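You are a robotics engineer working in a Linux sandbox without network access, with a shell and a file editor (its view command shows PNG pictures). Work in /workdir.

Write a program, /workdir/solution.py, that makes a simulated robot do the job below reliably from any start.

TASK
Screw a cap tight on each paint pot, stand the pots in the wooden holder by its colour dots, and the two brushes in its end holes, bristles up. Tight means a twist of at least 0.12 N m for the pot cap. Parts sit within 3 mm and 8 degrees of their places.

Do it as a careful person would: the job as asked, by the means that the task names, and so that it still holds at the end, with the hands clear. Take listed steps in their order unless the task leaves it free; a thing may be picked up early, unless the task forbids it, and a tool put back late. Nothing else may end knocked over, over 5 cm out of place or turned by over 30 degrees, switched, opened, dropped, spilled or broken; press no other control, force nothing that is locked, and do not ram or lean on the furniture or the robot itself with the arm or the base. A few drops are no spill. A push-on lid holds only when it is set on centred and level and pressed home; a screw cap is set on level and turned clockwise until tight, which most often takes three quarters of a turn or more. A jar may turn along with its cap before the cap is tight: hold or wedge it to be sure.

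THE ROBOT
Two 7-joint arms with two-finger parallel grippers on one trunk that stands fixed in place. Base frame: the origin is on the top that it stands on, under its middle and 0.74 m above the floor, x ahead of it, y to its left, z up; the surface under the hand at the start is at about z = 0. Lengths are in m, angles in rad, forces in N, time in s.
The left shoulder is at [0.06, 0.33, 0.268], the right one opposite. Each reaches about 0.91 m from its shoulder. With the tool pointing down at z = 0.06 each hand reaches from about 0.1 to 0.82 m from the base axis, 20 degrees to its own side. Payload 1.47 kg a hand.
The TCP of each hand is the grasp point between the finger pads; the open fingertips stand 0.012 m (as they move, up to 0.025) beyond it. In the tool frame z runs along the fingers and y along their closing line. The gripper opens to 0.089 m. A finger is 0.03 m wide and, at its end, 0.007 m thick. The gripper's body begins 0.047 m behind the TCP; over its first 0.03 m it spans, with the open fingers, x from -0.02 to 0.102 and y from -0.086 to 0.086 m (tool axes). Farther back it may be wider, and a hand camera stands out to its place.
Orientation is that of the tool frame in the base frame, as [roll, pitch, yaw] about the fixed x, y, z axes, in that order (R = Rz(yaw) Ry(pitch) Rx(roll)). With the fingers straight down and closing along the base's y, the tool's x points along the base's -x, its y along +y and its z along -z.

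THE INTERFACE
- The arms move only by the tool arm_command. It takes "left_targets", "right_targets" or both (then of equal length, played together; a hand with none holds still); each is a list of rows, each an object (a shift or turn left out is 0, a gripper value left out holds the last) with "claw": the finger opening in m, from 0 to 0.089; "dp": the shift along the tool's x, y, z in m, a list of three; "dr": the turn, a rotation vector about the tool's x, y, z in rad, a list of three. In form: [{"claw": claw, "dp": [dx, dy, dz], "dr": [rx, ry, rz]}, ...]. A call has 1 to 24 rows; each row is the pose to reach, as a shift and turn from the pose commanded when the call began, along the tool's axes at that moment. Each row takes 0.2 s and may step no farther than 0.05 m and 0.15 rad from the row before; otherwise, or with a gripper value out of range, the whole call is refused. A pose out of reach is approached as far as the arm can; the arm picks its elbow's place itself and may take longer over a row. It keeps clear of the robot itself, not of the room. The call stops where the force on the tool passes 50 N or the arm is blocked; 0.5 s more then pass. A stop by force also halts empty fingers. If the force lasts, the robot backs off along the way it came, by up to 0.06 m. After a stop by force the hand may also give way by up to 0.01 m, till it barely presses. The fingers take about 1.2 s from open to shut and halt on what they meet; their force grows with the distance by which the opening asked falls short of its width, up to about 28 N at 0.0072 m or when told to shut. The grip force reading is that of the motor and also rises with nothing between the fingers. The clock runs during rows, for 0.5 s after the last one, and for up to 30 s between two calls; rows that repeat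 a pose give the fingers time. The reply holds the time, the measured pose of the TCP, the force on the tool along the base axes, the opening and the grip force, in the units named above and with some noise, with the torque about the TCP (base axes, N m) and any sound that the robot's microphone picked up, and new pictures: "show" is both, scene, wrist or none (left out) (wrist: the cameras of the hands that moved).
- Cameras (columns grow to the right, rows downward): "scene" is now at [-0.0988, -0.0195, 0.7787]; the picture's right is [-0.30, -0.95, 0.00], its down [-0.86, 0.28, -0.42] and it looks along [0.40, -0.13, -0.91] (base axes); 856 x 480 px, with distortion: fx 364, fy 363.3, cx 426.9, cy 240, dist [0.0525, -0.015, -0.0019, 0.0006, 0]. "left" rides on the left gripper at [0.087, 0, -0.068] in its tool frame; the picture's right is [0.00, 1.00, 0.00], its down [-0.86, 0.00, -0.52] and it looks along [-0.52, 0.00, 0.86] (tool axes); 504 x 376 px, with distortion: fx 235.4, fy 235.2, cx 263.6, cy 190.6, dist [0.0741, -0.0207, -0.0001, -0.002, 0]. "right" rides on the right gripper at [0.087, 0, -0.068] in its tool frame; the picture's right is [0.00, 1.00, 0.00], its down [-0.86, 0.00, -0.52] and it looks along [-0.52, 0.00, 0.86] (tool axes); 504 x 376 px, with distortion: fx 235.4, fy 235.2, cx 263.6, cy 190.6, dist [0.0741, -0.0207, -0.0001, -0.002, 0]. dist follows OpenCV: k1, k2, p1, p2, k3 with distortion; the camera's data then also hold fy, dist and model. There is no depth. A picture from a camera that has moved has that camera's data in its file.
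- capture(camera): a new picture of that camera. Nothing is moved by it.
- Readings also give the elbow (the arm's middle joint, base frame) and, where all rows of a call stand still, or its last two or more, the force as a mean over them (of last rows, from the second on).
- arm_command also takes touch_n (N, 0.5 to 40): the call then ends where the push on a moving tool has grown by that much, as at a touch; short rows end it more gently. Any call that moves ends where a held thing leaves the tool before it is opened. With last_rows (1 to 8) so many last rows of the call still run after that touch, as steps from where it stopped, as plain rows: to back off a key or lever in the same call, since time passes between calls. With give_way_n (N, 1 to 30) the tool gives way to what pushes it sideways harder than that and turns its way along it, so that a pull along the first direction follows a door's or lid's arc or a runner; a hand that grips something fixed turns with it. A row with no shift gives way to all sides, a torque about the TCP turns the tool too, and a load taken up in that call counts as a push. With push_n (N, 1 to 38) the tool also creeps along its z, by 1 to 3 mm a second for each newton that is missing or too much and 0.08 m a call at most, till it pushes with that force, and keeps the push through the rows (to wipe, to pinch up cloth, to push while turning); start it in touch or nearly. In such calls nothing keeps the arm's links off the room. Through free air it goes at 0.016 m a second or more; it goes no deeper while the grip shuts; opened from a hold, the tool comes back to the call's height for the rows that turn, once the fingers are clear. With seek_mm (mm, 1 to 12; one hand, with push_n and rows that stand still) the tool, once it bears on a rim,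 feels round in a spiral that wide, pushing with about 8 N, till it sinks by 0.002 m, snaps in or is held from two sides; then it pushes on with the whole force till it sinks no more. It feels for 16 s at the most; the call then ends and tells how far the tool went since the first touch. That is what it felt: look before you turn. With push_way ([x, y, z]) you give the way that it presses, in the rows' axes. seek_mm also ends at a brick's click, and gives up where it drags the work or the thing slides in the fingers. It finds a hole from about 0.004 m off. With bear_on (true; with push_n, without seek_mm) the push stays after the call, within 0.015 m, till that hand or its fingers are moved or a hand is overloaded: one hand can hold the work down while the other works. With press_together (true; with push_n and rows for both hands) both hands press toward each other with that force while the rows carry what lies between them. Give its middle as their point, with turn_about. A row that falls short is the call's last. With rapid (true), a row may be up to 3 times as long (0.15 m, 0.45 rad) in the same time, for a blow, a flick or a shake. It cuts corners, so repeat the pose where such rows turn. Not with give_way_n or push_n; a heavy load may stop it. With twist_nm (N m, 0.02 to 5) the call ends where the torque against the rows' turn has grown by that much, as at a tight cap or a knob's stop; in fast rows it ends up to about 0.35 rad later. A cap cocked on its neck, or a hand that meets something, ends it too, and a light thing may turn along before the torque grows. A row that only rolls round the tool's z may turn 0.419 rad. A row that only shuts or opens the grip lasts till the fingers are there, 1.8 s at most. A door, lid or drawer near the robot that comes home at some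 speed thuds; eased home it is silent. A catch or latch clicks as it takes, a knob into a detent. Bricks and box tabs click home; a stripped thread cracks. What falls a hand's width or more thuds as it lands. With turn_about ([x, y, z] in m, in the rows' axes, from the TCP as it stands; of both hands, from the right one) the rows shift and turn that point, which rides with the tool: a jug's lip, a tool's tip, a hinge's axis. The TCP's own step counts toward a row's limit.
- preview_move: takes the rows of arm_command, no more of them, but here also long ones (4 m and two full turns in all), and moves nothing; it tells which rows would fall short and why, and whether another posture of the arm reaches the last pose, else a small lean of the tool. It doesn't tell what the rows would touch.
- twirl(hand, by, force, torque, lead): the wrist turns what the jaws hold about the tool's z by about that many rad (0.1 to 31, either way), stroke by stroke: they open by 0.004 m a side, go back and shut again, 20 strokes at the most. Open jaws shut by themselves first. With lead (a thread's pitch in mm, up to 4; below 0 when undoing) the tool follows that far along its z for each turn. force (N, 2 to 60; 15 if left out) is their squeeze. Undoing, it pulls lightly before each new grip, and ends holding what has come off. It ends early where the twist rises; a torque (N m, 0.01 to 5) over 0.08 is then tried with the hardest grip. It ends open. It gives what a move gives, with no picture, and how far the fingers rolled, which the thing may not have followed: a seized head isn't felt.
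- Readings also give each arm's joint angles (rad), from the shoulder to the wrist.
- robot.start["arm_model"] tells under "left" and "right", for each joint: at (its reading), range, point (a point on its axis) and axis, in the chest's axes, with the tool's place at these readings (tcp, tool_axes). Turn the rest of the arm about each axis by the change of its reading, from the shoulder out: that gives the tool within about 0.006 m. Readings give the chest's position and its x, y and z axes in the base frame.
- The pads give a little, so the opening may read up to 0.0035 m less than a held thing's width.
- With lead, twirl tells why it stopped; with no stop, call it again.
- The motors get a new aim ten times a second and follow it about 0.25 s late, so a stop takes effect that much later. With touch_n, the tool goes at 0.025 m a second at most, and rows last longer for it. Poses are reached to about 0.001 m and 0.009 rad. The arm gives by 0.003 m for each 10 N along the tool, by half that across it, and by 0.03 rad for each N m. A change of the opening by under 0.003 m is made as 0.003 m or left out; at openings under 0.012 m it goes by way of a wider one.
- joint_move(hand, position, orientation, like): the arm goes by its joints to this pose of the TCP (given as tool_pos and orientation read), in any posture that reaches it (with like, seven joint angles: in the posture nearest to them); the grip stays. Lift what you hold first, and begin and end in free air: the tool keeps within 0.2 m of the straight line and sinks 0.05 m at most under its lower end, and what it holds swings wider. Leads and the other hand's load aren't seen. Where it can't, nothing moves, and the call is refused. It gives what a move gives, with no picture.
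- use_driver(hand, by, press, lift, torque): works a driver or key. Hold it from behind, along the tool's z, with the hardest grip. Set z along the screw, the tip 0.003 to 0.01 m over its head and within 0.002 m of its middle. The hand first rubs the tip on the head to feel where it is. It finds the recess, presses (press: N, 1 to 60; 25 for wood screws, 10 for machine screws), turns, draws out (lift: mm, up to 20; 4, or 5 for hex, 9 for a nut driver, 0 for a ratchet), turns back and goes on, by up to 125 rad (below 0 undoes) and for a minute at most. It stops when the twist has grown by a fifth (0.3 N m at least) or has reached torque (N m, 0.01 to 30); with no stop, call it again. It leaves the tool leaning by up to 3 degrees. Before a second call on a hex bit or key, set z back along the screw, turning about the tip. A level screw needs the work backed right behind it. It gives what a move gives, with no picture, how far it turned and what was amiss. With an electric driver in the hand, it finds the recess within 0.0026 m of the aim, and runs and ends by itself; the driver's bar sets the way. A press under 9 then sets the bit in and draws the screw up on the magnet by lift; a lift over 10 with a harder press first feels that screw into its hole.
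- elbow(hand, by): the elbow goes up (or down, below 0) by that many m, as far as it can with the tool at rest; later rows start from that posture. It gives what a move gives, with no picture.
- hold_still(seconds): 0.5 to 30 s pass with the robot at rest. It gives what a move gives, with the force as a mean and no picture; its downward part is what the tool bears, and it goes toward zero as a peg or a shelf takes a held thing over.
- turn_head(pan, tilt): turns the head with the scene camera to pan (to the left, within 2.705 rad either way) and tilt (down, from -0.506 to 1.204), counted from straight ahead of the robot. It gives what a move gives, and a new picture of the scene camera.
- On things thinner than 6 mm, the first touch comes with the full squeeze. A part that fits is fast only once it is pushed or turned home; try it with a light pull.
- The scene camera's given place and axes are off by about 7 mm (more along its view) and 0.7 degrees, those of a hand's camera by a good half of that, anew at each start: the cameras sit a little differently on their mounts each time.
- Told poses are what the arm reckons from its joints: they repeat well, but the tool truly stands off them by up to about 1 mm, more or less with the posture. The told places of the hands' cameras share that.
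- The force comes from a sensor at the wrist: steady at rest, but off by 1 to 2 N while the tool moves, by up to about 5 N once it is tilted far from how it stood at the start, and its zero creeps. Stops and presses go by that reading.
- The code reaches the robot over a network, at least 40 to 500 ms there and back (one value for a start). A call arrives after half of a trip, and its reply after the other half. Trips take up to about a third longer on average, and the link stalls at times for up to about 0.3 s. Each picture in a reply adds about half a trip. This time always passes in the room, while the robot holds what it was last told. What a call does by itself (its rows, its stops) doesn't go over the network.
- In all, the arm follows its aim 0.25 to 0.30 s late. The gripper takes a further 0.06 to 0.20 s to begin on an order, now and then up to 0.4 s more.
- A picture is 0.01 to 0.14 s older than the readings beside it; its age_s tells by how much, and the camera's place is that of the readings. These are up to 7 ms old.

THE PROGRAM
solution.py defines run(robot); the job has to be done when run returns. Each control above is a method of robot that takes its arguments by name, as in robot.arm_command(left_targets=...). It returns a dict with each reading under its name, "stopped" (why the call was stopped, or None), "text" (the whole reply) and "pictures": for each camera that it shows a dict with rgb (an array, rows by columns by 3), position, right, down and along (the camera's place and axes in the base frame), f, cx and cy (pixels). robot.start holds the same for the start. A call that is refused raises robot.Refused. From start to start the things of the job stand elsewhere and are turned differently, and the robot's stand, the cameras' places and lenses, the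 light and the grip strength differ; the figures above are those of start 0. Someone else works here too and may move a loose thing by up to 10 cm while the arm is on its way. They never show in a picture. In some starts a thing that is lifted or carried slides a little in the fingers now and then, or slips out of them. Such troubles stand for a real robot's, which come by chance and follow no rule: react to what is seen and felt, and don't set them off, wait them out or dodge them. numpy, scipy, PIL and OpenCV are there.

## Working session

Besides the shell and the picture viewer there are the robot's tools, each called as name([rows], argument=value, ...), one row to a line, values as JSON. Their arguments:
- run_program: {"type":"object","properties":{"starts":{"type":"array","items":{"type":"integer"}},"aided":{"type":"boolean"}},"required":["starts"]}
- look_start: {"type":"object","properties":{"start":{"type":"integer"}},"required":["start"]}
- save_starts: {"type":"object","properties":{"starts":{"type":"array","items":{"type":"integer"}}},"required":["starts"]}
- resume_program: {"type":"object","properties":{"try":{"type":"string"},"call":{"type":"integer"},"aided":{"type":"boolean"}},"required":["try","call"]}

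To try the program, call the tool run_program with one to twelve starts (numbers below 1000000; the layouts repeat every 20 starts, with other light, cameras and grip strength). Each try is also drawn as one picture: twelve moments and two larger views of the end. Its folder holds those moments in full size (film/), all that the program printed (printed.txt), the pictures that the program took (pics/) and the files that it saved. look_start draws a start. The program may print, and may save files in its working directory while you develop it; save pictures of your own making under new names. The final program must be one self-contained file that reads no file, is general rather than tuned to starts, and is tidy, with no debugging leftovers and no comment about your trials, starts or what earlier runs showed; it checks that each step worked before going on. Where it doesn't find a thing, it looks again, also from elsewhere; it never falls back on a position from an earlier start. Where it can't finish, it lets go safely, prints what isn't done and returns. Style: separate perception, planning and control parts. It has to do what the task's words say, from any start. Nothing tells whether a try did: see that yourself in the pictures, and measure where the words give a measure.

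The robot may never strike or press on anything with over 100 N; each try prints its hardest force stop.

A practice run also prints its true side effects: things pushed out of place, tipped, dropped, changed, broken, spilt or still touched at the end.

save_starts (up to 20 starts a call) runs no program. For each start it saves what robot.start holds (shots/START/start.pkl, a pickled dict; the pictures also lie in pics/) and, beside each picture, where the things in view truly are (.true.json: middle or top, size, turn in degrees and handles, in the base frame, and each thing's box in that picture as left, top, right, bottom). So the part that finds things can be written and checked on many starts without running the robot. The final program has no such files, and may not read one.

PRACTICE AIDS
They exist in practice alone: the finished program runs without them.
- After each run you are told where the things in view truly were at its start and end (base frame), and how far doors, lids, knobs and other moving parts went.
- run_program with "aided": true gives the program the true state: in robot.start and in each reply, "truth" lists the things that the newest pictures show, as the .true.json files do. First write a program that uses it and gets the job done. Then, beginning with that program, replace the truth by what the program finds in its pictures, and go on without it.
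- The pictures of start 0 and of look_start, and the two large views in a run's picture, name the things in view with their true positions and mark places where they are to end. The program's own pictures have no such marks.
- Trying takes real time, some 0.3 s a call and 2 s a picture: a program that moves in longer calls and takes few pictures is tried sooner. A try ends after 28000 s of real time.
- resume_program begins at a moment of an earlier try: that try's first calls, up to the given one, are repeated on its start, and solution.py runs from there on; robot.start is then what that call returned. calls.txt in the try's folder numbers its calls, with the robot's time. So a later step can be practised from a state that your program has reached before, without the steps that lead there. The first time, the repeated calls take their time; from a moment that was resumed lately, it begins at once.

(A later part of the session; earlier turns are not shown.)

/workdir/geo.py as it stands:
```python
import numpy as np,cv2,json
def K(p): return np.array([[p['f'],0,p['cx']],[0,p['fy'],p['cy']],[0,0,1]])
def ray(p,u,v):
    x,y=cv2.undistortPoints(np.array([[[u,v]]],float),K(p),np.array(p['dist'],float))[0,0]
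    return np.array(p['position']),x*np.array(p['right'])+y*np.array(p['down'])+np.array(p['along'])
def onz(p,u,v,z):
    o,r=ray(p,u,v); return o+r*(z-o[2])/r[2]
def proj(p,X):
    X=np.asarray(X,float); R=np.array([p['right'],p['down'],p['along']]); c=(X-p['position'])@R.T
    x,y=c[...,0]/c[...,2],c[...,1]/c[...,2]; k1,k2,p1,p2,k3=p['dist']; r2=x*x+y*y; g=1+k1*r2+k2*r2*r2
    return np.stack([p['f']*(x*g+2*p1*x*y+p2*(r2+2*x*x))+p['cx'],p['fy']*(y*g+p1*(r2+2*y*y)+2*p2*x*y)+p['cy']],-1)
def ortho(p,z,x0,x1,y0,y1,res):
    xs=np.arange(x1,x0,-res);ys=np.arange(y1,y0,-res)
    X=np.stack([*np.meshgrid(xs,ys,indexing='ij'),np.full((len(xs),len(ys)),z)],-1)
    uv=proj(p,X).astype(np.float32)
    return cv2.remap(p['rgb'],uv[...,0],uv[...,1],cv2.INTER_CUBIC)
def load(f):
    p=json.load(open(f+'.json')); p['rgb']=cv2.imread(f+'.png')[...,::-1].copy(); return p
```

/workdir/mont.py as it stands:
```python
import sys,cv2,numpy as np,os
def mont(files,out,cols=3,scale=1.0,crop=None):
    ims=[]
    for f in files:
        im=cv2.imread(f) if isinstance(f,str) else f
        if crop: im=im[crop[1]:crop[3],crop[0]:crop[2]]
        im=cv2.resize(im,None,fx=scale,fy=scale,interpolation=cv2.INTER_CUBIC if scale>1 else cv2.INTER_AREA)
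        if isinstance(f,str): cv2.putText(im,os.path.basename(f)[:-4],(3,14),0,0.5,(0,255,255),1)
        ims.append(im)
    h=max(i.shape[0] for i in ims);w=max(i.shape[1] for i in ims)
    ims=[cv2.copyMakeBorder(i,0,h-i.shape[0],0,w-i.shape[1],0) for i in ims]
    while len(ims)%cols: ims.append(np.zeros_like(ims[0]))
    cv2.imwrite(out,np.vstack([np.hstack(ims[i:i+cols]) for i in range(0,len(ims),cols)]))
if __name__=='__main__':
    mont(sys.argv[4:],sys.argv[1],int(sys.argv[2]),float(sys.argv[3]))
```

```bash
cd /workdir && ls -la . src && cat src/a_base.py src/b_view.py
```

```text
.:
total 188
drwxr-xr-x  9 agent agent  4096 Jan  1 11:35 .
drwxr-xr-x 22 root  root   4096 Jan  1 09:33 ..
drwxr-xr-x  2 agent agent  4096 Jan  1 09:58 __pycache__
-rw-r--r--  1 agent agent  2763 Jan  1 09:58 dev2.py
-rw-r--r--  1 agent agent  3066 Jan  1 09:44 devlib.py
-rw-r--r--  1 agent agent   708 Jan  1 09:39 dump.py
-rw-r--r--  1 agent agent 30274 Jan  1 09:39 dump.txt
-rw-r--r--  1 agent agent  1082 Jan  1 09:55 geo.py
-rw-r--r--  1 agent agent  1491 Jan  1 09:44 kin.py
-rw-r--r--  1 agent agent   838 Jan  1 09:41 mont.py
-rw-r--r--  1 agent agent   454 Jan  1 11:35 mounts.pkl
-rw-r--r--  1 agent agent  1231 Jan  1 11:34 per.py
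drwxr-xr-x  2 agent agent  4096 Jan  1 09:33 pics
drwxr-xr-x 12 agent agent  4096 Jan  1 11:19 runs
drwxr-xr-x 22 agent agent  4096 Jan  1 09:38 shots
-rw-r--r--  1 agent agent  3006 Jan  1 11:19 solution.py
drwxr-xr-x  2 agent agent  4096 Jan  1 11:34 src
drwxr-xr-x  3 agent agent  4096 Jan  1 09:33 start0
-rw-r--r--  1 agent agent  1304 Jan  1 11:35 t_cal.py
-rw-r--r--  1 agent agent   862 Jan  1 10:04 t_col.py
-rw-r--r--  1 agent agent  1546 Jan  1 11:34 t_dim.py
-rw-r--r--  1 agent agent  3674 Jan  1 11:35 t_dim2.py
-rw-r--r--  1 agent agent  1863 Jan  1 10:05 t_hold.py
-rw-r--r--  1 agent agent  1361 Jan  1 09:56 t_ik.py
-rw-r--r--  1 agent agent  1289 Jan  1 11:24 t_post.py
-rw-r--r--  1 agent agent  2858 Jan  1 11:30 t_prof.py
-rw-r--r--  1 agent agent  1786 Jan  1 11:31 t_stats.py
-rw-r--r--  1 agent agent 48627 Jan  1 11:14 truth20.pkl
drwxr-xr-x  2 agent agent  4096 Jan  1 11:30 view

src:
total 40
drwxr-xr-x 2 agent agent  4096 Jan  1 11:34 .
drwxr-xr-x 9 agent agent  4096 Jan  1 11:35 ..
-rw-r--r-- 1 agent agent  4198 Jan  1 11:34 a_base.py
-rw-r--r-- 1 agent agent 10616 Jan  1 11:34 b_view.py
-rw-r--r-- 1 agent agent  5370 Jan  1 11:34 c_shape.py
-rw-r--r-- 1 agent agent  1326 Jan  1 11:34 d_holder.py
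"""Paint set: cap the six pots, stand them in the holder by colour, stand the brushes in its end holes.

Parts of this file:
  geometry    small helpers and the sizes of the kit and of the hand
  perception  pictures -> places of the mat, holder, pots, caps and brushes
  planning    arm kinematics, clearances, choice of hand, grasp and path
  control     motion of one arm; the skills; the job
Lengths are in m, angles in rad, all in the robot's base frame unless said otherwise.
"""
import copy
import itertools
import math
from dataclasses import dataclass, field
from enum import IntEnum

import cv2
import numpy as np
from scipy.optimize import linear_sum_assignment
from scipy.spatial.transform import Rotation

# ======================================================================================
# Geometry
# ======================================================================================

X, Y, UP = np.eye(3)

MAT_TOP = 0.009
MAT_SIZE = np.array([0.53, 0.56])
LEAFLET_WIDTH, LEAFLET_TOP, LEAFLET_LEAN = 0.42, 0.274, math.radians(29)
HOLDER_SIZE = np.array([0.068, 0.330, 0.024])
HOLDER_TOP = MAT_TOP + HOLDER_SIZE[2]
HOLE_DEPTH = 0.018
# Middles of the holder's marks, from the middle of its top; its x points from the dots to the sockets.
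SOCKETS = np.array([[0.007, 0.042 * (2.5 - i), 0.0] for i in range(6)])
DOTS = SOCKETS - [0.0295, 0.0, 0.0]
END_HOLES = np.array([[0.007, 0.148, 0.0], [0.007, -0.148, 0.0]])
FINGER_HALF_WIDTH = 0.015


def unit(v):
    v = np.asarray(v, float)
    return v / (np.linalg.norm(v, axis=-1, keepdims=True) + 1e-12)


def norm(v):
    return float(np.linalg.norm(v))


def wrap(angle):
    return (angle + math.pi) % math.tau - math.pi


def turn(vector):
    """Rotation matrix of a rotation vector."""
    return cv2.Rodrigues(np.asarray(vector, float))[0]


def turn_of(matrix):
    """Rotation vector of a rotation matrix."""
    return Rotation.from_matrix(matrix).as_rotvec()


def heading(azimuth):
    return np.array([math.cos(azimuth), math.sin(azimuth), 0.0])


def azimuth_of(v):
    return math.atan2(v[1], v[0])


def at_height(point, z):
    return np.array([point[0], point[1], z], float)


def apart(a, b):
    """Distance seen from above."""
    return math.hypot(a[0] - b[0], a[1] - b[1])


def angle_between(a, b):
    return math.acos(float(np.clip(unit(a) @ unit(b), -1.0, 1.0)))


def swing(a, b):
    """Rotation vector of the shortest turn that takes direction a to direction b."""
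    normal = np.cross(a, b)
    if norm(normal) < 1e-9:
        normal = np.cross(a, X if abs(a[0]) < 0.9 else Y)
    return unit(normal) * angle_between(a, b)


def ramp(value, zero, one):
    return np.clip((value - zero) / (one - zero), 0.0, 1.0)


@dataclass(frozen=True, eq=False)
class Pose:
    """A frame: its origin, and its axes as the columns of a matrix."""
    pos: np.ndarray
    axes: np.ndarray

    @staticmethod
    def along(pos, z):
        return Pose(np.asarray(pos, float), turn(swing(UP, z)))

    @property
    def z(self):
        return self.axes[:, 2]

    def place(self, points):
        return points @ self.axes.T + self.pos

    def local(self, points):
        return (points - self.pos) @ self.axes

    def __matmul__(self, inner):
        return Pose(self.place(inner.pos), self.axes @ inner.axes)

    def inverse(self):
        return Pose(-self.pos @ self.axes, self.axes.T)

    def shifted(self, by):
        return Pose(self.pos + by, self.axes)

    def turned(self, vector, about=None):
        about, matrix = self.pos if about is None else about, turn(vector)
        return Pose(about + matrix @ (self.pos - about), matrix @ self.axes)


def hand_axes(camera_azimuth, lean=0.0):
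    """Fingers down with the camera towards an azimuth; a lean above 0 raises the camera's side."""
    return turn(camera_azimuth * UP) @ turn(-lean * Y) @ np.diag([1.0, -1.0, -1.0])


def fingertip(opening):
    """How far the fingertips stand beyond the TCP: they swing on links of 55 mm."""
    return math.sqrt(0.055 ** 2 - (opening / 2 - 0.0089) ** 2) - 0.030


def finger_thickness(behind_tip):
    return np.interp(behind_tip, [0.0, 0.012, 0.035, 0.058, 0.085], [0.007, 0.009, 0.014, 0.034, 0.042])


# ======================================================================================
# Perception
# ======================================================================================

MAT_RGB = np.array([55.0, 90.0, 97.0])       # the cutting mat serves as the white reference
PAINTS = {"yellow": (230, 190, 40), "orange": (220, 100, 50), "red": (160, 40, 45),
          "pink": (220, 60, 110), "blue": (50, 70, 160), "brown": (90, 55, 45)}
COLOURS = {   # hue and its tolerance in degrees, range of saturation, range of value
    "yellow": (46.5, 3.5, (0.55, 1.0), (55, 999)),
    "orange": (18.5, 4.0, (0.64, 1.0), (70, 999)),
    "red": (0.0, 5.0, (0.55, 1.0), (35, 999)),
    "pink": (341.0, 6.0, (0.50, 1.0), (50, 999)),
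    "blue": (222.0, 9.0, (0.50, 1.0), (30, 999)),
    "brown": (15.0, 6.0, (0.22, 0.56), (22, 105)),
    "cap": (35.0, 3.5, (0.55, 1.0), (45, 999)),
    "wood": (32.0, 7.0, (0.30, 0.50), (80, 999)),
    "green": (132.0, 16.0, (0.30, 1.0), (30, 999)),
    "bristle": (45.0, 12.0, (0.18, 0.40), (85, 999)),
    "mat": (190.0, 12.0, (0.28, 0.70), (25, 999)),
    "white": (0.0, 180.0, (0.0, 0.20), (85, 999)),
    "black": (0.0, 180.0, (0.0, 1.0), (0, 50)),
}


class View:
    """One picture, colour-balanced, with the pose and lens of its camera.

    For a hand's camera, `hand` is the tool's pose and the opening of its fingers.
    """

    def __init__(self, picture, mount=np.zeros(6), hand=None):
        self.focal = np.array([picture["f"], picture.get("fy", picture["f"])])
        self.centre = np.array([picture["cx"], picture["cy"]])
        self.dist = np.array(picture.get("dist", np.zeros(5)), float)
        self.told_pos = np.array(picture["position"], float)
        self.told_axes = np.array([picture[k] for k in ("right", "down", "along")], float)
        self.hand = hand
        self.rgb = self._balanced(np.ascontiguousarray(picture["rgb"], np.uint8))
        self._hsv = cv2.split(cv2.cvtColor(self.rgb, cv2.COLOR_RGB2HSV))
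        self._likeness = {}
        self._mount(mount)

    @staticmethod
    def _balanced(rgb):
        hue, sat, val = cv2.split(cv2.cvtColor(rgb[::2, ::2], cv2.COLOR_RGB2HSV))
        mat = (hue > 76) & (hue < 104) & (sat > 55) & (val > 35)
        gain = MAT_RGB / np.median(rgb[::2, ::2][mat], axis=0) if mat.sum() > 500 else np.ones(3)
        return cv2.GaussianBlur((rgb * gain).astype(np.float32), (0, 0), 0.6)

    def _mount(self, mount):
        self.pos = self.told_pos + mount[:3] @ self.told_axes
        self.axes = turn(mount[3:]) @ self.told_axes

    def remounted(self, mount):
        """The same picture with the camera shifted and turned (6 numbers, in its own axes)."""
        other = copy.copy(self)
        other._mount(mount)
        return other

    def likeness(self, colour):
        """An image of how much each pixel looks like a colour, from 0 to 1."""
        if colour not in self._likeness:
            centre, tolerance, (sat_low, sat_high), (val_low, val_high) = COLOURS[colour]
            hue, sat, val = self._hsv
            off = np.abs((hue - centre + 180) % 360 - 180)
            self._likeness[colour] = (
                ramp(off, tolerance + 5, tolerance)
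                * ramp(sat, sat_low - 0.18, sat_low) * ramp(sat, sat_high + 0.15, sat_high)
                * ramp(val, 0.6 * val_low - 1, val_low) * ramp(val, 1.5 * val_high, val_high)).astype(np.float32)
        return self._likeness[colour]

    def project(self, points):
        """Pixels of points; those far outside the field of view land far outside the picture."""
        c = (np.asarray(points) - self.pos) @ self.axes.T
        depth = np.maximum(c[..., 2], 1e-4)
        x, y = np.clip(c[..., 0] / depth, -3, 3), np.clip(c[..., 1] / depth, -3, 3)
        k1, k2, p1, p2, k3 = self.dist
        r2 = np.minimum(x * x + y * y, 3.0)
        gain = 1 + r2 * (k1 + r2 * (k2 + r2 * k3))
        lens = np.stack([x * gain + 2 * p1 * x * y + p2 * (r2 + 2 * x * x),
                         y * gain + p1 * (r2 + 2 * y * y) + 2 * p2 * x * y], -1)
        return lens * self.focal + self.centre

    def inside(self, pixels, margin=2):
        height, width = self.rgb.shape[:2]
        return np.all((pixels >= margin) & (pixels <= np.array([width, height]) - 1 - margin), axis=-1)

    def behind_fingers(self, points):
        hidden = np.zeros(points.shape[:-1], bool)
        if self.hand is None:
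            return hidden
        tool, opening = self.hand
        eye = tool.local(self.pos)
        sight = tool.local(points) - eye
        for x in np.linspace(-FINGER_HALF_WIDTH, FINGER_HALF_WIDTH, 7):
            share = (x - eye[0]) / np.minimum(sight[..., 0], -1e-6)
            in_finger = np.abs(eye[1] + share * sight[..., 1]) - opening / 2
            behind_tip = fingertip(opening) - (eye[2] + share * sight[..., 2])
            hidden |= ((share < 1) & (behind_tip > -0.002) & (in_finger > -0.0002)
                       & (in_finger < finger_thickness(behind_tip) + 0.003))
        return hidden

    def sample(self, pixels, image=None):
        """Values of the picture (or of an image of its size) at an array of pixels; 0 outside."""
        image = self.rgb if image is None else image
        flat = np.asarray(pixels, np.float32).reshape(-1, 2)
        grid = np.resize(flat, (len(flat) // 1024 + 1, 1024, 2))
        values = cv2.remap(image, grid, None, cv2.INTER_LINEAR).reshape(-1, *image.shape[2:])
        return values[:len(flat)].reshape(*np.shape(pixels)[:-1], *image.shape[2:])

    def like(self, colour, points):
        return self.sample(self.project(points), self.likeness(colour))


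@dataclass
class Outline:
    """Points on the edges of a body, with the edges' directions there."""
    points: np.ndarray
    along: np.ndarray
    inward: np.ndarray       # across the edge, the way in which the colour step is counted
    step: np.ndarray         # direction of that step in RGB; zero where any change of colour will do

    @staticmethod
    def join(parts):
        return Outline(*(np.concatenate([getattr(part, name) for part in parts])
                         for name in ("points", "along", "inward", "step")))

    def only(self, keep):
        return Outline(self.points[keep], self.along[keep], self.inward[keep], self.step[keep])

    def placed(self, pose):
        return Outline(pose.place(self.points), self.along @ pose.axes.T, self.inward @ pose.axes.T, self.step)


def spokes(count):
    """Level unit vectors, evenly spread."""
    angles = (np.arange(count) + 0.5) * math.tau / count
    return np.stack([np.cos(angles), np.sin(angles), np.zeros(count)], 1)


def circle(centre, radius, count, step=(0, 0, 0)):
    out = spokes(count)
    return Outline(centre + radius * out, np.cross(UP, out), -out, np.tile(unit(step), (count, 1)))


def segment(a, b, count, inward=(0, 0, 0), step=(0, 0, 0)):
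    share = (np.arange(count)[:, None] + 0.5) / count
    return Outline(a + share * (b - a), *(np.tile(unit(v), (count, 1)) for v in (b - a, inward, step)))


def find_edges(view, outline, reach):
    """Looks up to `reach` pixels to either side of each outline point for its colour step.

    Returns the pixels found, the edges' normals and the strengths of the steps.
    """
    pixels = view.project(outline.points)
    along = unit(view.project(outline.points + 2e-4 * outline.along) - pixels)
    normal = along[:, ::-1] * [-1, 1]
    inward = view.project(outline.points + 2e-4 * outline.inward) - pixels
    normal *= np.where(np.sum(normal * inward, -1) < 0, -1, 1)[:, None]
    offsets = np.arange(-reach - 1.5, reach + 1.51, 0.5)
    line = pixels[:, None] + offsets[:, None] * normal[:, None]
    colours = sum(view.sample(line + shift * along[:, None]) for shift in (-1, 0, 1)) / 3
    change = (colours[:, 4:] - colours[:, :-4]) / 2
    slope = np.where(outline.step.any(1)[:, None],
                     np.einsum("nkc,nc->nk", change, outline.step), np.linalg.norm(change, axis=-1))
    offsets = offsets[2:-2]
    peak = (slope[:, 1:-1] >= slope[:, :-2]) & (slope[:, 1:-1] >= slope[:, 2:])
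    merit = slope[:, 1:-1] * peak * np.exp(-0.35 * (offsets[1:-1] / reach) ** 2)
    rows, best = np.arange(len(pixels)), merit.argmax(1) + 1
    before, top, after = (slope[rows, best + k] for k in (-1, 0, 1))
    shift = offsets[best] + 0.25 * np.clip((before - after) / np.minimum(before - 2 * top + after, -1e-6), -1, 1)
    return pixels + shift[:, None] * normal, normal, np.maximum(merit[rows, best - 1], 0)


@dataclass
class Fit:
    values: np.ndarray
    support: float           # share of the visible outline that lies on a matching edge
    count: int               # number of outline points in sight


def fit_outline(outline_for, staging, start, spread, reaches=(6, 4, 2.5, 1.5), faint=2.0):
    """Moves a body until its outline lies on the edges in the pictures.

    outline_for(eye) is the body's outline in its own frame; staging(values) is a list of
    (view, pose of the body); spread is how far each value is thought to be off.
    """
    start, spread = np.array(start, float), np.array(spread, float)
    values = start.copy()
    for reach in reaches:
        outlines, edges = [], []
        for view, pose in staging(values):
            outline = outline_for(pose.local(view.pos))
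            points = pose.place(outline.points)
            outlines.append(outline.only(view.inside(view.project(points), reach + 3) & ~view.behind_fingers(points)))
            edges.append(find_edges(view, outlines[-1].placed(pose), reach))
        found, normal, strength = (np.concatenate(part) for part in zip(*edges))
        if len(found) < 8:
            return Fit(values, 0.0, len(found))

        def across_edges(trial):
            pixels = [view.project(pose.place(o.points)) for (view, pose), o in zip(staging(trial), outlines)]
            return np.sum((np.concatenate(pixels) - found) * normal, -1)

        miss = -across_edges(values)
        slopes = np.stack([(across_edges(values + 1e-3 * nudge) + miss) / 1e-3 for nudge in np.diag(spread)], 1)
        trust = ramp(strength, faint, 4 * faint)
        off, change = (values - start) / spread, np.zeros(len(values))
        for scale in (1.0, 0.5, 0.3, 0.2, 0.2):
            weight = trust / (1 + ((miss - slopes @ change) / max(scale * reach, 0.6)) ** 2) ** 2 / 0.7 ** 2
            weighted = slopes.T * weight
            change = np.linalg.solve(weighted @ slopes + np.eye(len(values)), weighted @ miss - off)
        values = values + change * spread
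    return Fit(values, float(np.mean((trust > 0) & (np.abs(miss - slopes @ change) < 0.9))), len(found))
```

```bash
cd /workdir && cat src/c_shape.py src/d_holder.py per.py t_cal.py
```

```text
class Shape:
    """A turned part, about the z axis through its middle.

    The profile lists its rings from the foot to the top as (radius, height, colour of the band
    that leads up to the ring); a band without a colour is not used to recognise the part.
    `marked` are the heights of those rings that show as a line on its face.
    """

    def __init__(self, profile, marked):
        rings = np.array([(0.0, 0.0)] + [ring[:2] for ring in profile])
        self.radius, self.length = rings.max(0)
        self.marked = np.isin(rings[:, 1], marked)
        self.rings = rings - [0.0, self.length / 2]
        self.normals = unit(np.diff(rings, axis=0))[:, ::-1] * [1, -1]
        self.colours = [colour for _, _, colour in profile]
        self.skin = self._skin()

    def _skin(self):
        """For each colour: points spread over its bands, and their normals scaled by the area they stand for."""
        skin = {}
        for low, high, normal, colour in zip(self.rings, self.rings[1:], self.normals, self.colours):
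            slant = norm(high - low)
            rows = math.ceil(slant / 0.009)
            for radius, height in low + (np.arange(rows)[:, None] + 0.5) / rows * (high - low) if colour else ():
                out = spokes(max(5, round(radius / 0.0013)))
                area = math.tau * radius * slant / rows / len(out)
                skin.setdefault(colour, []).append(
                    np.c_[radius * out + height * UP, area * (normal[0] * out + normal[1] * UP)])
        return {colour: np.hsplit(np.concatenate(parts), 2) for colour, parts in skin.items()}

    def reach_down(self, axis):
        """How far its lowest point lies under its middle."""
        level = math.sqrt(max(0.0, 1 - axis[2] ** 2))
        return float(np.max(self.rings[:, 0] * level - self.rings[:, 1] * axis[2]))

    def outline(self, eye):
        """Its contour and the lines on its face as seen from a point."""
        parts = []
        for index, (radius, height) in enumerate(self.rings[1:-1], 1):
            ring = circle(height * UP, radius, max(16, round(radius / 0.0004)))
            sight = eye - ring.points
            outward = -np.sum(sight * ring.inward, -1)
            below, above = (n[0] * outward + n[1] * sight[:, 2] > 0 for n in self.normals[index - 1:index + 1])
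            (r0, h0), (r1, h1) = self.normals[index - 1:index + 1]
            contour = (below != above) & (r0 * h1 - h0 * r1 > 0)
            parts.append(ring.only(contour | (self.marked[index] & above & (outward > 0))))
        for low, high, normal in zip(self.rings, self.rings[1:], self.normals):
            count = min(round(norm(high - low) / 0.002), 20)
            cos = (low[0] - normal[1] * (eye[2] - low[1]) / max(normal[0], 1e-9)) / max(norm(eye[:2]), 1e-9)
            for side in (1, -1) if count > 1 and abs(cos) < 0.95 else ():
                out = heading(azimuth_of(eye) + side * math.acos(cos))
                parts.append(segment(low[0] * out + low[1] * UP, high[0] * out + high[1] * UP, count))
        outline = Outline.join(parts)
        steps = np.arange(0.001, min(self.length, 0.05), 0.002)[:, None, None]
        way = outline.points + steps * unit(eye - outline.points)
        hull = np.interp(way[..., 2], self.rings[1:-1, 1], self.rings[1:-1, 0], left=0.0, right=0.0)
        return outline.only(~np.any(np.hypot(way[..., 0], way[..., 1]) < hull - 0.0003, axis=0))

    def match(self, view, centres, axes, floor=-1.0):
        """How well the picture's colours agree with the part at each of many poses, from 0 to 1."""
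        agreed, seen, facing = np.zeros((3, len(centres)))
        for colour, (points, normals) in self.skin.items():
            points = centres[:, None] + points @ axes.transpose(0, 2, 1)
            area = np.sum((normals @ axes.transpose(0, 2, 1)) * unit(view.pos - centres)[:, None], -1)
            area = np.maximum(area, 0) * (points[..., 2] > floor)
            pixels = view.project(points)
            shown = area * (view.inside(pixels) & ~view.behind_fingers(points))
            agreed += np.sum(shown * view.sample(pixels, view.likeness(colour)), 1)
            seen += shown.sum(1)
            facing += area.sum(1)
        return agreed / np.maximum(seen, 0.7 * facing + 1e-12)


def pot_shape(paint, capped):
    body = [(0.014, 0.0, paint), (0.016, 0.002, paint), (0.016, 0.019, paint), (0.016, 0.0265, "black"),
            (0.016, 0.029, paint), (0.0135, 0.031, paint)]
    if capped:
        top = [(0.0135, 0.033, None), (0.017, 0.033, None), (0.017, 0.0458, "cap"), (0.0, 0.0459, "cap")]
        return Shape(body + top, marked=(0.019, 0.0265, 0.0458))
    top = [(0.0135, 0.0438, "white"), (0.012, 0.0439, None), (0.008, 0.04395, None), (0.0, 0.044, paint)]
    return Shape(body + top, marked=(0.019, 0.0265, 0.031, 0.0439))


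CAP = Shape([(0.017, 0.0, "cap"), (0.017, 0.0129, "cap"), (0.0, 0.013, "cap")], marked=(0.0129,))
OPEN_POT = {paint: pot_shape(paint, False) for paint in PAINTS}
CAPPED_POT = {paint: pot_shape(paint, True) for paint in PAINTS}
BRUSH = Shape([(0.004, 0.0, "green"), (0.006, 0.002, "green"), (0.006, 0.0999, "green"), (0.0046, 0.100, None),
               (0.0046, 0.1199, None), (0.0053, 0.120, None), (0.0057, 0.127, "bristle"), (0.0043, 0.137, "bristle"),
               (0.001, 0.1419, "bristle"), (0.0, 0.142, None)], marked=(0.0999, 0.120))


WOOD_RGB = np.array([190.0, 160.0, 115.0])


@dataclass
class Holder:
    """The wooden holder; its frame lies in the middle of its top."""
    pose: Pose
    paints: list = field(default_factory=list)      # the colour of each socket's dot

    @staticmethod
    def pose_at(x, y, yaw):
        return Pose(np.array([x, y, HOLDER_TOP]), turn(yaw * UP))

    @property
    def values(self):
        return np.array([*self.pose.pos[:2], azimuth_of(self.pose.axes[:, 0])])

    def outline(self, taken=()):
        """The edges on its top, without the holes at the places `taken`."""
        darker, to_wood = (-1, -1, -1), (1.0, 0.6, 0.2)
        holes = [circle(c, 0.0168, 36, darker) for c in SOCKETS] + [circle(c, 0.0065, 16, darker) for c in END_HOLES]
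        parts = [hole for hole in holes if all(apart(hole.points.mean(0), place) > 0.005 for place in taken)]
        parts += [circle(c, 0.008, 20, np.array(PAINTS[paint]) - WOOD_RGB) for c, paint in zip(DOTS, self.paints)]
        depth, width = HOLDER_SIZE[:2] / 2
        for side in (1, -1):
            parts.append(segment(side * depth * X + width * Y, side * depth * X - width * Y, 60, -side * X, to_wood))
            parts.append(segment(side * width * Y + depth * X, side * width * Y - depth * X, 14, -side * Y, to_wood))
        return Outline.join(parts)

"""dev helpers: load the source parts and pictures"""
import glob,json,pickle,re,time
exec(''.join(open(f).read() for f in sorted(glob.glob('/workdir/src/[a-z]_*.py'))))
import geo
from mont import mont
np.set_printoptions(precision=2,suppress=True,linewidth=200)
def tool_of(p):
    A=np.array([p['right'],p['down'],p['along']]); C=np.array([[0,1,0],[-0.8572,0,-0.515],[-0.515,0,0.8572]])
    R=A.T@C; return Pose(np.array(p['position'])-R@[0.087,0,-0.068],R)
def load(stem,mount=np.zeros(6),w=None):
    p=geo.load(stem); return View(p,mount,None if w is None else (tool_of(p),w))
def draw(view,items,S=3,box=None):
    im=cv2.resize(np.clip(view.rgb*1.25,0,255).astype(np.uint8)[...,::-1],None,fx=S,fy=S,interpolation=cv2.INTER_CUBIC); allp=[]
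    for f,pose in items:
        o=f(pose.local(view.pos)); P=pose.place(o.points); px=view.project(P); hid=view.behind_fingers(P); allp.append(px)
        for q,h in zip(px,hid): cv2.circle(im,(int((q[0]+0.5)*S),int((q[1]+0.5)*S)),1,(0,0,255) if h else (0,255,0),-1)
    if box:
        c=np.concatenate(allp); c=((c.min(0)+c.max(0))/2*S).astype(int); x=int(np.clip(c[0]-box//2,0,im.shape[1]-box)); y=int(np.clip(c[1]-box//2,0,im.shape[0]-box)); im=im[y:y+box,x:x+box]
    return im
from per import *
PA=['yellow','orange','red','pink','blue','brown']
def calib(groups,zs=0.001):
    H=Holder(None,PA); o=H.outline()
    vs=[[load(f) for f in g[0]] for g in groups]
    def st(x): return [(v.remounted(x[:6]),Holder.pose_at(*x[7+3*i:10+3*i]).shifted(x[6]*UP)) for i,g in enumerate(vs) for v in g]
    x0=np.r_[np.zeros(7),np.concatenate([g[1] for g in groups])]
    f=fit_outline(lambda e:o,st,x0,np.r_[[0.003]*3,[0.006]*3,zs,[0.002,0.002,0.01]*len(groups)],(14,10,7,5,3,2,1.5))
    print(f.values*1e3,round(f.support,2)); return f.values[:6]
R=lambda r,c,l:['runs/%s/pics/%03d_%s'%(r,i,c) for i in l]
M={}
for zs in (1e-6,):
  M['0r']=calib([(R('003_start0','right',(0,2,5,6,8,9,10,14))+R('010_start0','right',(5,6,7,9,14)),[0.307,-0.125,0]),(R('010_start0','right',(37,39,40,42,43)),[0.309,-0.124,0])],zs)
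  M['0l']=calib([(R('010_start0','left',(49,51,53,54,55)),[0.308,-0.126,-0.015]),(R('010_start0','left',(0,)),[0.307,-0.125,0])],zs)
  fs=[f[:-4] for f in sorted(glob.glob('runs/010_start2/pics/*right.png'))]
  M['2r']=calib([(fs[:9],[0.357,-0.025,0]),(fs[12:18],[0.36,-0.023,-0.03])],zs)
  M['9r']=calib([(R('009_start9','right',(67,68,71,75,81))+R('005_start9','right',(0,2,6,7,12,18)),[0.357,-0.075,0])],zs)
pickle.dump(M,open('mounts.pkl','wb')); print([f[-9:] for f in fs])
```

```bash
cd /workdir && cat kin.py devlib.py dev2.py solution.py
```

```text
import numpy as np, pickle
from scipy.spatial.transform import Rotation as Rot
def rodr(v):
    v=np.asarray(v,float); a=np.linalg.norm(v)
    if a<1e-12: return np.eye(3)
    k=v/a; K=np.array([[0,-k[2],k[1]],[k[2],0,-k[0]],[-k[1],k[0],0]])
    return np.eye(3)+np.sin(a)*K+(1-np.cos(a))*K@K
class Kin:
    def __init__(s,start,h):
        m=start['arm_model'][h]; c=np.array(start['chest position'])
        s.at=np.array(m['at']); s.rng=np.array(m['range']); s.pt=np.array(m['point'])+c
        s.ax=np.array(m['axis']); s.ax/=np.linalg.norm(s.ax,axis=1)[:,None]
        s.tcp=np.array(m['tcp'])+c; s.R=np.array(m['tool_axes']).T
    def fk(s,q):
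        R=np.eye(3);t=np.zeros(3);P=[];A=[]
        for i in range(7):
            p=R@s.pt[i]+t;a=R@s.ax[i];P.append(p);A.append(a)
            Q=rodr(a*(q[i]-s.at[i]));R=Q@R;t=Q@(t-p)+p
        return R@s.tcp+t,R@s.R,np.array(P),np.array(A)
    def ik(s,p,R,q0,rest=None,it=150):
        q=np.array(q0,float)
        for _ in range(it):
            x,Q,P,A=s.fk(q)
            e=np.r_[p-x,0.3*Rot.from_matrix(R@Q.T).as_rotvec()]
            J=np.vstack([np.cross(A,x-P).T,0.3*A.T])
            Ji=J.T@np.linalg.inv(J@J.T+1e-4*np.eye(6))
            dq=Ji@e
            n=np.zeros(7); n[2]=-q[2]; n[4]=-q[4]
            dq+=0.2*(np.eye(7)-Ji@J)@n
            dq*=min(1,0.3/max(1e-9,np.abs(dq).max()))
            q=np.clip(q+dq,s.rng[:,0]+0.02,s.rng[:,1]-0.02)
            if np.abs(dq).max()<1e-4: break
        return q,np.linalg.norm(e)
import numpy as np, pickle
from scipy.spatial.transform import Rotation as Rot
def pose(r,h):
    return np.array(r[h+'_tool_pos'],float), Rot.from_euler('xyz',r[h+'_orientation']).as_matrix()
def down(yaw=0.0,tilt=0.0):
    # tilt>0: fingers point forward (away from camera side)
    return Rot.from_euler('z',yaw).as_matrix()@Rot.from_euler('y',-tilt).as_matrix()@np.diag([-1.,1,-1])
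class A:
    def __init__(s,robot):
        s.robot=robot; s.r=robot.start
    def rows(s,h,p,R,step=0.045,astep=0.14,claw=None):
        p0,R0=pose(s.r,h)
        dp=R0.T@(np.array(p)-p0); dr=Rot.from_matrix(R0.T@R).as_rotvec()
        n=max(1,int(np.ceil(max(np.linalg.norm(dp)/step,np.linalg.norm(dr)/astep))))
        rows=[{'dp':list(map(float,dp*(i+1)/n)),'dr':list(map(float,dr*(i+1)/n))} for i in range(n)]
        if claw is not None:
            for r in rows: r['claw']=claw
        return rows
    def go(s,h,p,R=None,step=0.045,astep=0.14,claw=None,**kw):
        if R is None: R=pose(s.r,h)[1]
        while True:
            rows=s.rows(h,p,R,step,astep,claw)
            last=len(rows)<=24
            k=dict(kw)
            if not last: k.pop('show',None)
            s.r=s.robot.arm_command(**{h+'_targets':rows[:24]},**k)
            if last or s.r['stopped'] or 'out of reach' in s.r['text']: break
        s.log(h,'go')
        return s.r
    def grip(s,h,w,**kw):
        s.r=s.robot.arm_command(**{h+'_targets':[{'claw':w}]},**kw)
        s.log(h,'grip %.4f'%w)
        return s.r
    def log(s,h,t):
        r=s.r
        print(t,h,'t',r['time'],r[h+'_tool_pos'],r[h+'_orientation'],'F',r[h+'_wrist_force'],'M',r[h+'_moment'],'w',r[h+'_grip_width'],r[h+'_finger_force'],r['stopped'] or '')
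def tip(w):
    y=0.035465-(0.0888-w)/2
    return 0.012+np.sqrt(0.055**2-y*y)-0.042039
def truth(r,name=None):
    t=r.get('truth')
    if isinstance(t,dict): t=t.get('things',t)
    return [x for x in t if name is None or name in x['name']]
def near(r,name,xy):
    t=truth(r,name)
    if not t: return None
    return min(t,key=lambda x:np.hypot(x['centre'][0]-xy[0],x['centre'][1]-xy[1]))
def show(r,name,xy):
    x=near(r,name,xy)
    print('   TRUE',{k:v for k,v in x.items() if k not in('box','size')} if x else None)
def extra(r):
    skip=('left_','right_','chest','head pan','time')
    print('   TEXT',[l for l in r['text'].split('\n') if not l.startswith(skip)])

def fine(a,h,p,R,n=2,**kw):
    a.go(h,p,R,**kw)
def pickcap(a,h,cap,R,z=0.002):
    for i in range(3):
        a.go(h,[*cap,0.10],R,claw=0.055,show='wrist')
        c=np.array(near(a.r,'cap',cap)['centre'][:2])
        if np.linalg.norm(c-cap)<0.003:
            a.go(h,[*cap,0.06],R,claw=0.055,show='wrist')
            c=np.array(near(a.r,'cap',cap)['centre'][:2])
            if np.linalg.norm(c-cap)<0.003: break
        cap=c
    a.go(h,[*cap,0.009+z+tip(0.034)],R,step=0.02)
    a.grip(h,0.0,show='wrist'); extra(a.r)
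    a.go(h,[*cap,0.12],R,show='wrist'); show(a.r,'cap',cap)
def look(a,h,pot):
    r=a.robot.capture(camera=h); show(r,'cap',pot); show(r,'paint pot',pot); return r
import numpy as np, pickle, time
from scipy.spatial.transform import Rotation as Rot
from kin import Kin, rodr
from devlib import tip, near, truth, extra
np.set_printoptions(precision=4,suppress=True,linewidth=170)
def rv(R): return Rot.from_matrix(R).as_rotvec()
def Rz(a): return rodr([0,0,a])
def hand(cam,lean=0.0):
    """camera side toward azimuth cam; lean>0 lifts the camera side (fingers point toward the camera's azimuth)"""
    return Rz(cam)@rodr([0,-lean,0])@np.diag([1.,-1,-1])
class Rig:
    def __init__(s,robot):
        s.robot=robot; s.r=robot.start; s.left=Arm(s,'left'); s.right=Arm(s,'right')
class Arm:
    def __init__(s,rig,h):
        s.rig=rig;s.h=h;s.robot=rig.robot; s.sync()
    def get(s,k): return np.array(s.rig.r[s.h+'_'+k],float)
    @property
    def p(s): return s.get('tool_pos')
    @property
    def R(s): return Rot.from_euler('xyz',s.get('orientation')).as_matrix()
    def sync(s): s.ap,s.aR=s.p,s.R
    def send(s,poses,claw=None,tag='',**kw):
        for i in range(0,len(poses),24):
            rows=[{'dp':(s.aR.T@(p-s.ap)).tolist(),'dr':rv(s.aR.T@R).tolist()} for p,R in poses[i:i+24]]
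            if claw is not None:
                for r in rows:r['claw']=claw
            s.rig.r=r=s.robot.arm_command(**{s.h+'_targets':rows},**kw)
            if r['stopped'] or 'out of reach' in r['text']:
                s.sync(); s.log(tag); extra(r); return False
            s.ap,s.aR=poses[i:i+24][-1]
        s.log(tag); return True
    def path(s,p,R=None,step=0.04,astep=0.14):
        p=np.array(p,float); R=s.aR if R is None else R
        d=p-s.ap; w=rv(R@s.aR.T)
        n=max(1,int(np.ceil(max(np.linalg.norm(d)/step,np.linalg.norm(w)/astep))))
        return [(s.ap+d*(i+1)/n,rodr(w*(i+1)/n)@s.aR) for i in range(n)]
    def go(s,p,R=None,step=0.04,astep=0.14,**kw):
        return s.send(s.path(p,R,step,astep),**kw)
    def grip(s,w,**kw):
        s.rig.r=s.robot.arm_command(**{s.h+'_targets':[{'claw':w}]},**kw); s.log('grip')
    def jmove(s,p,R,like=None):
        kw={} if like is None else {'like':list(map(float,like))}
        s.rig.r=s.robot.joint_move(hand=s.h,position=list(map(float,p)),orientation=Rot.from_matrix(R).as_euler('xyz').tolist(),**kw)
        s.ap,s.aR=np.array(p,float),R; s.log('jmove'); extra(s.rig.r)
    def log(s,t=''):
        r=s.rig.r;h=s.h
        print(f"{t:6s}{h[0]} t{r['time']:.1f}",s.p,'e',np.round((s.p-s.ap)*1e3,1),np.round(rv(s.R@s.aR.T)*1e3),'F',r[h+'_wrist_force'],'M',r[h+'_moment'],'w',r[h+'_grip_width'],r[h+'_finger_force'],'q',np.round(r[h+'_joint angles'],2))
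def st(r,pot):
    c=near(r,'cap',pot);p=near(r,'paint pot',pot)
    if c and p: print('     cap',c['centre'],c['yaw'],c['tilt'],'pot',p['centre'],p['yaw'],p['tilt'],'rel',(c['yaw']-p['yaw'])%360)
import sys; sys.path.insert(0,'/workdir')
from dev2 import *
UP=np.array([0,0,1.])
def T(r,name,xy):
    x=near(r,name,xy)
    if x: print('     ',x['name'],x['centre'],x['yaw'],x['tilt'],x['foot_top_z'])
    return x
def brush(g,A,side,H,off):
    hole=np.array([H[0]+0.007,H[1]+side*0.148,0.033])
    b=np.array([H[0]+0.001,H[1]+side*0.235,0.025])
    Rp=hand(0,-np.radians(25))
    for i in range(2):
        c=b+[-0.008,0,0]
        tcp=c-0.0175*Rp[:,2]
        A.go(tcp-0.07*Rp[:,2],Rp,claw=0.035,show='wrist',tag='pre')
        x=T(g.r,'brush',b)
        if np.linalg.norm(np.array(x['centre'])-b)<0.003: break
        b=np.array(x['centre'])
    A.go(tcp,step=0.02,tag='down'); A.grip(0.0,show='wrist'); T(g.r,'brush',b)
    butt=Rp.T@(b-[0.071,0,0]-tcp)
    A.go(tcp+0.11*UP,show='wrist',tag='lift'); T(g.r,'brush',b)
    psi=-side*np.radians(100)
    Rq=hand(psi,np.radians(65))
    goal=hole+[off,0,0.004]-Rq@butt
    p0=A.ap; p1=goal+0.04*UP; n=20
    A.send([(p0+(p1-p0)*(i+1)/n,hand(psi*(i+1)/n,np.radians(-25+90*(i+1)/n))) for i in range(n)],show='both',tag='turn'); T(g.r,'brush',hole)
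    A.go(goal,show='wrist',tag='over'); T(g.r,'brush',hole)
    A.go(goal-0.028*UP,step=0.004,touch_n=3,show='wrist',tag='ins'); T(g.r,'brush',hole); T(g.r,'holder',hole)
    if A.p[2]>goal[2]-0.012:
        g.r=g.robot.arm_command(**{A.h+'_targets':[{}]*2},push_n=6,seek_mm=5,push_way=(A.R.T@-UP).tolist(),show='wrist'); A.log('seek'); extra(g.r); A.sync(); T(g.r,'brush',hole); T(g.r,'holder',hole)
    A.grip(0.04,show='wrist'); T(g.r,'brush',hole)
    A.go(A.ap-0.07*Rq[:,2],show='both',tag='back'); T(g.r,'brush',hole)
def run(robot):
    g=Rig(robot); R=g.right; L=g.left
    H=near(g.r,'holder',(0,0))['centre']; pots=sorted(truth(g.r,'paint pot'),key=lambda x:x['centre'][1])
    L.jmove([0.35,0.36,0.25],hand(0),like=[0,0,0,2.3,0,1,0])
    R.jmove([0.35,-0.40,0.25],hand(0),like=[0,0,0,2.3,0,1,0])
    robot.capture(camera='scene')
    R.go([0.27,-0.12,0.16],hand(-0.6),show='wrist')
    R.go([0.25,0.0,0.16],hand(0.0),show='wrist')
    R.go([0.25,0.06,0.22],hand(0.3),show='wrist')
    for k,off in ((2,0.0),(3,0.002)):
        pot=np.array(pots[k]['centre'][:2]); R0=hand(np.pi/2)
        R.go([*pot,0.13],R0,claw=0.05,show='wrist'); x=T(g.r,'paint pot',pot); pot=np.array(x['centre'][:2])
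        R.go([*pot,0.13]); R.go([*pot,0.057],step=0.025); R.grip(0.0)
        R.go([*pot,0.125],show='wrist')
        s=np.array([H[0]+0.007+off,H[1]+(k-2.5)*0.042])
        R.go([*s,0.125]); R.go([*s,0.085],show='wrist'); T(g.r,'paint pot',s)
        R.go([*s,0.058],step=0.004,touch_n=3,show='wrist',tag='ins'); T(g.r,'paint pot',s); T(g.r,'holder',s)
        if R.p[2]>0.072:
            g.r=robot.arm_command(right_targets=[{}]*2,push_n=6,seek_mm=4,show='wrist'); R.log('seek'); extra(g.r); R.sync(); T(g.r,'paint pot',s); T(g.r,'holder',s)
        R.grip(0.05); R.go([*s,0.125],show='wrist'); T(g.r,'paint pot',s)
    R.go([0.35,-0.33,0.16],hand(0))
    brush(g,R,-1,H,0.0)
    brush(g,L,1,H,0.003)
```

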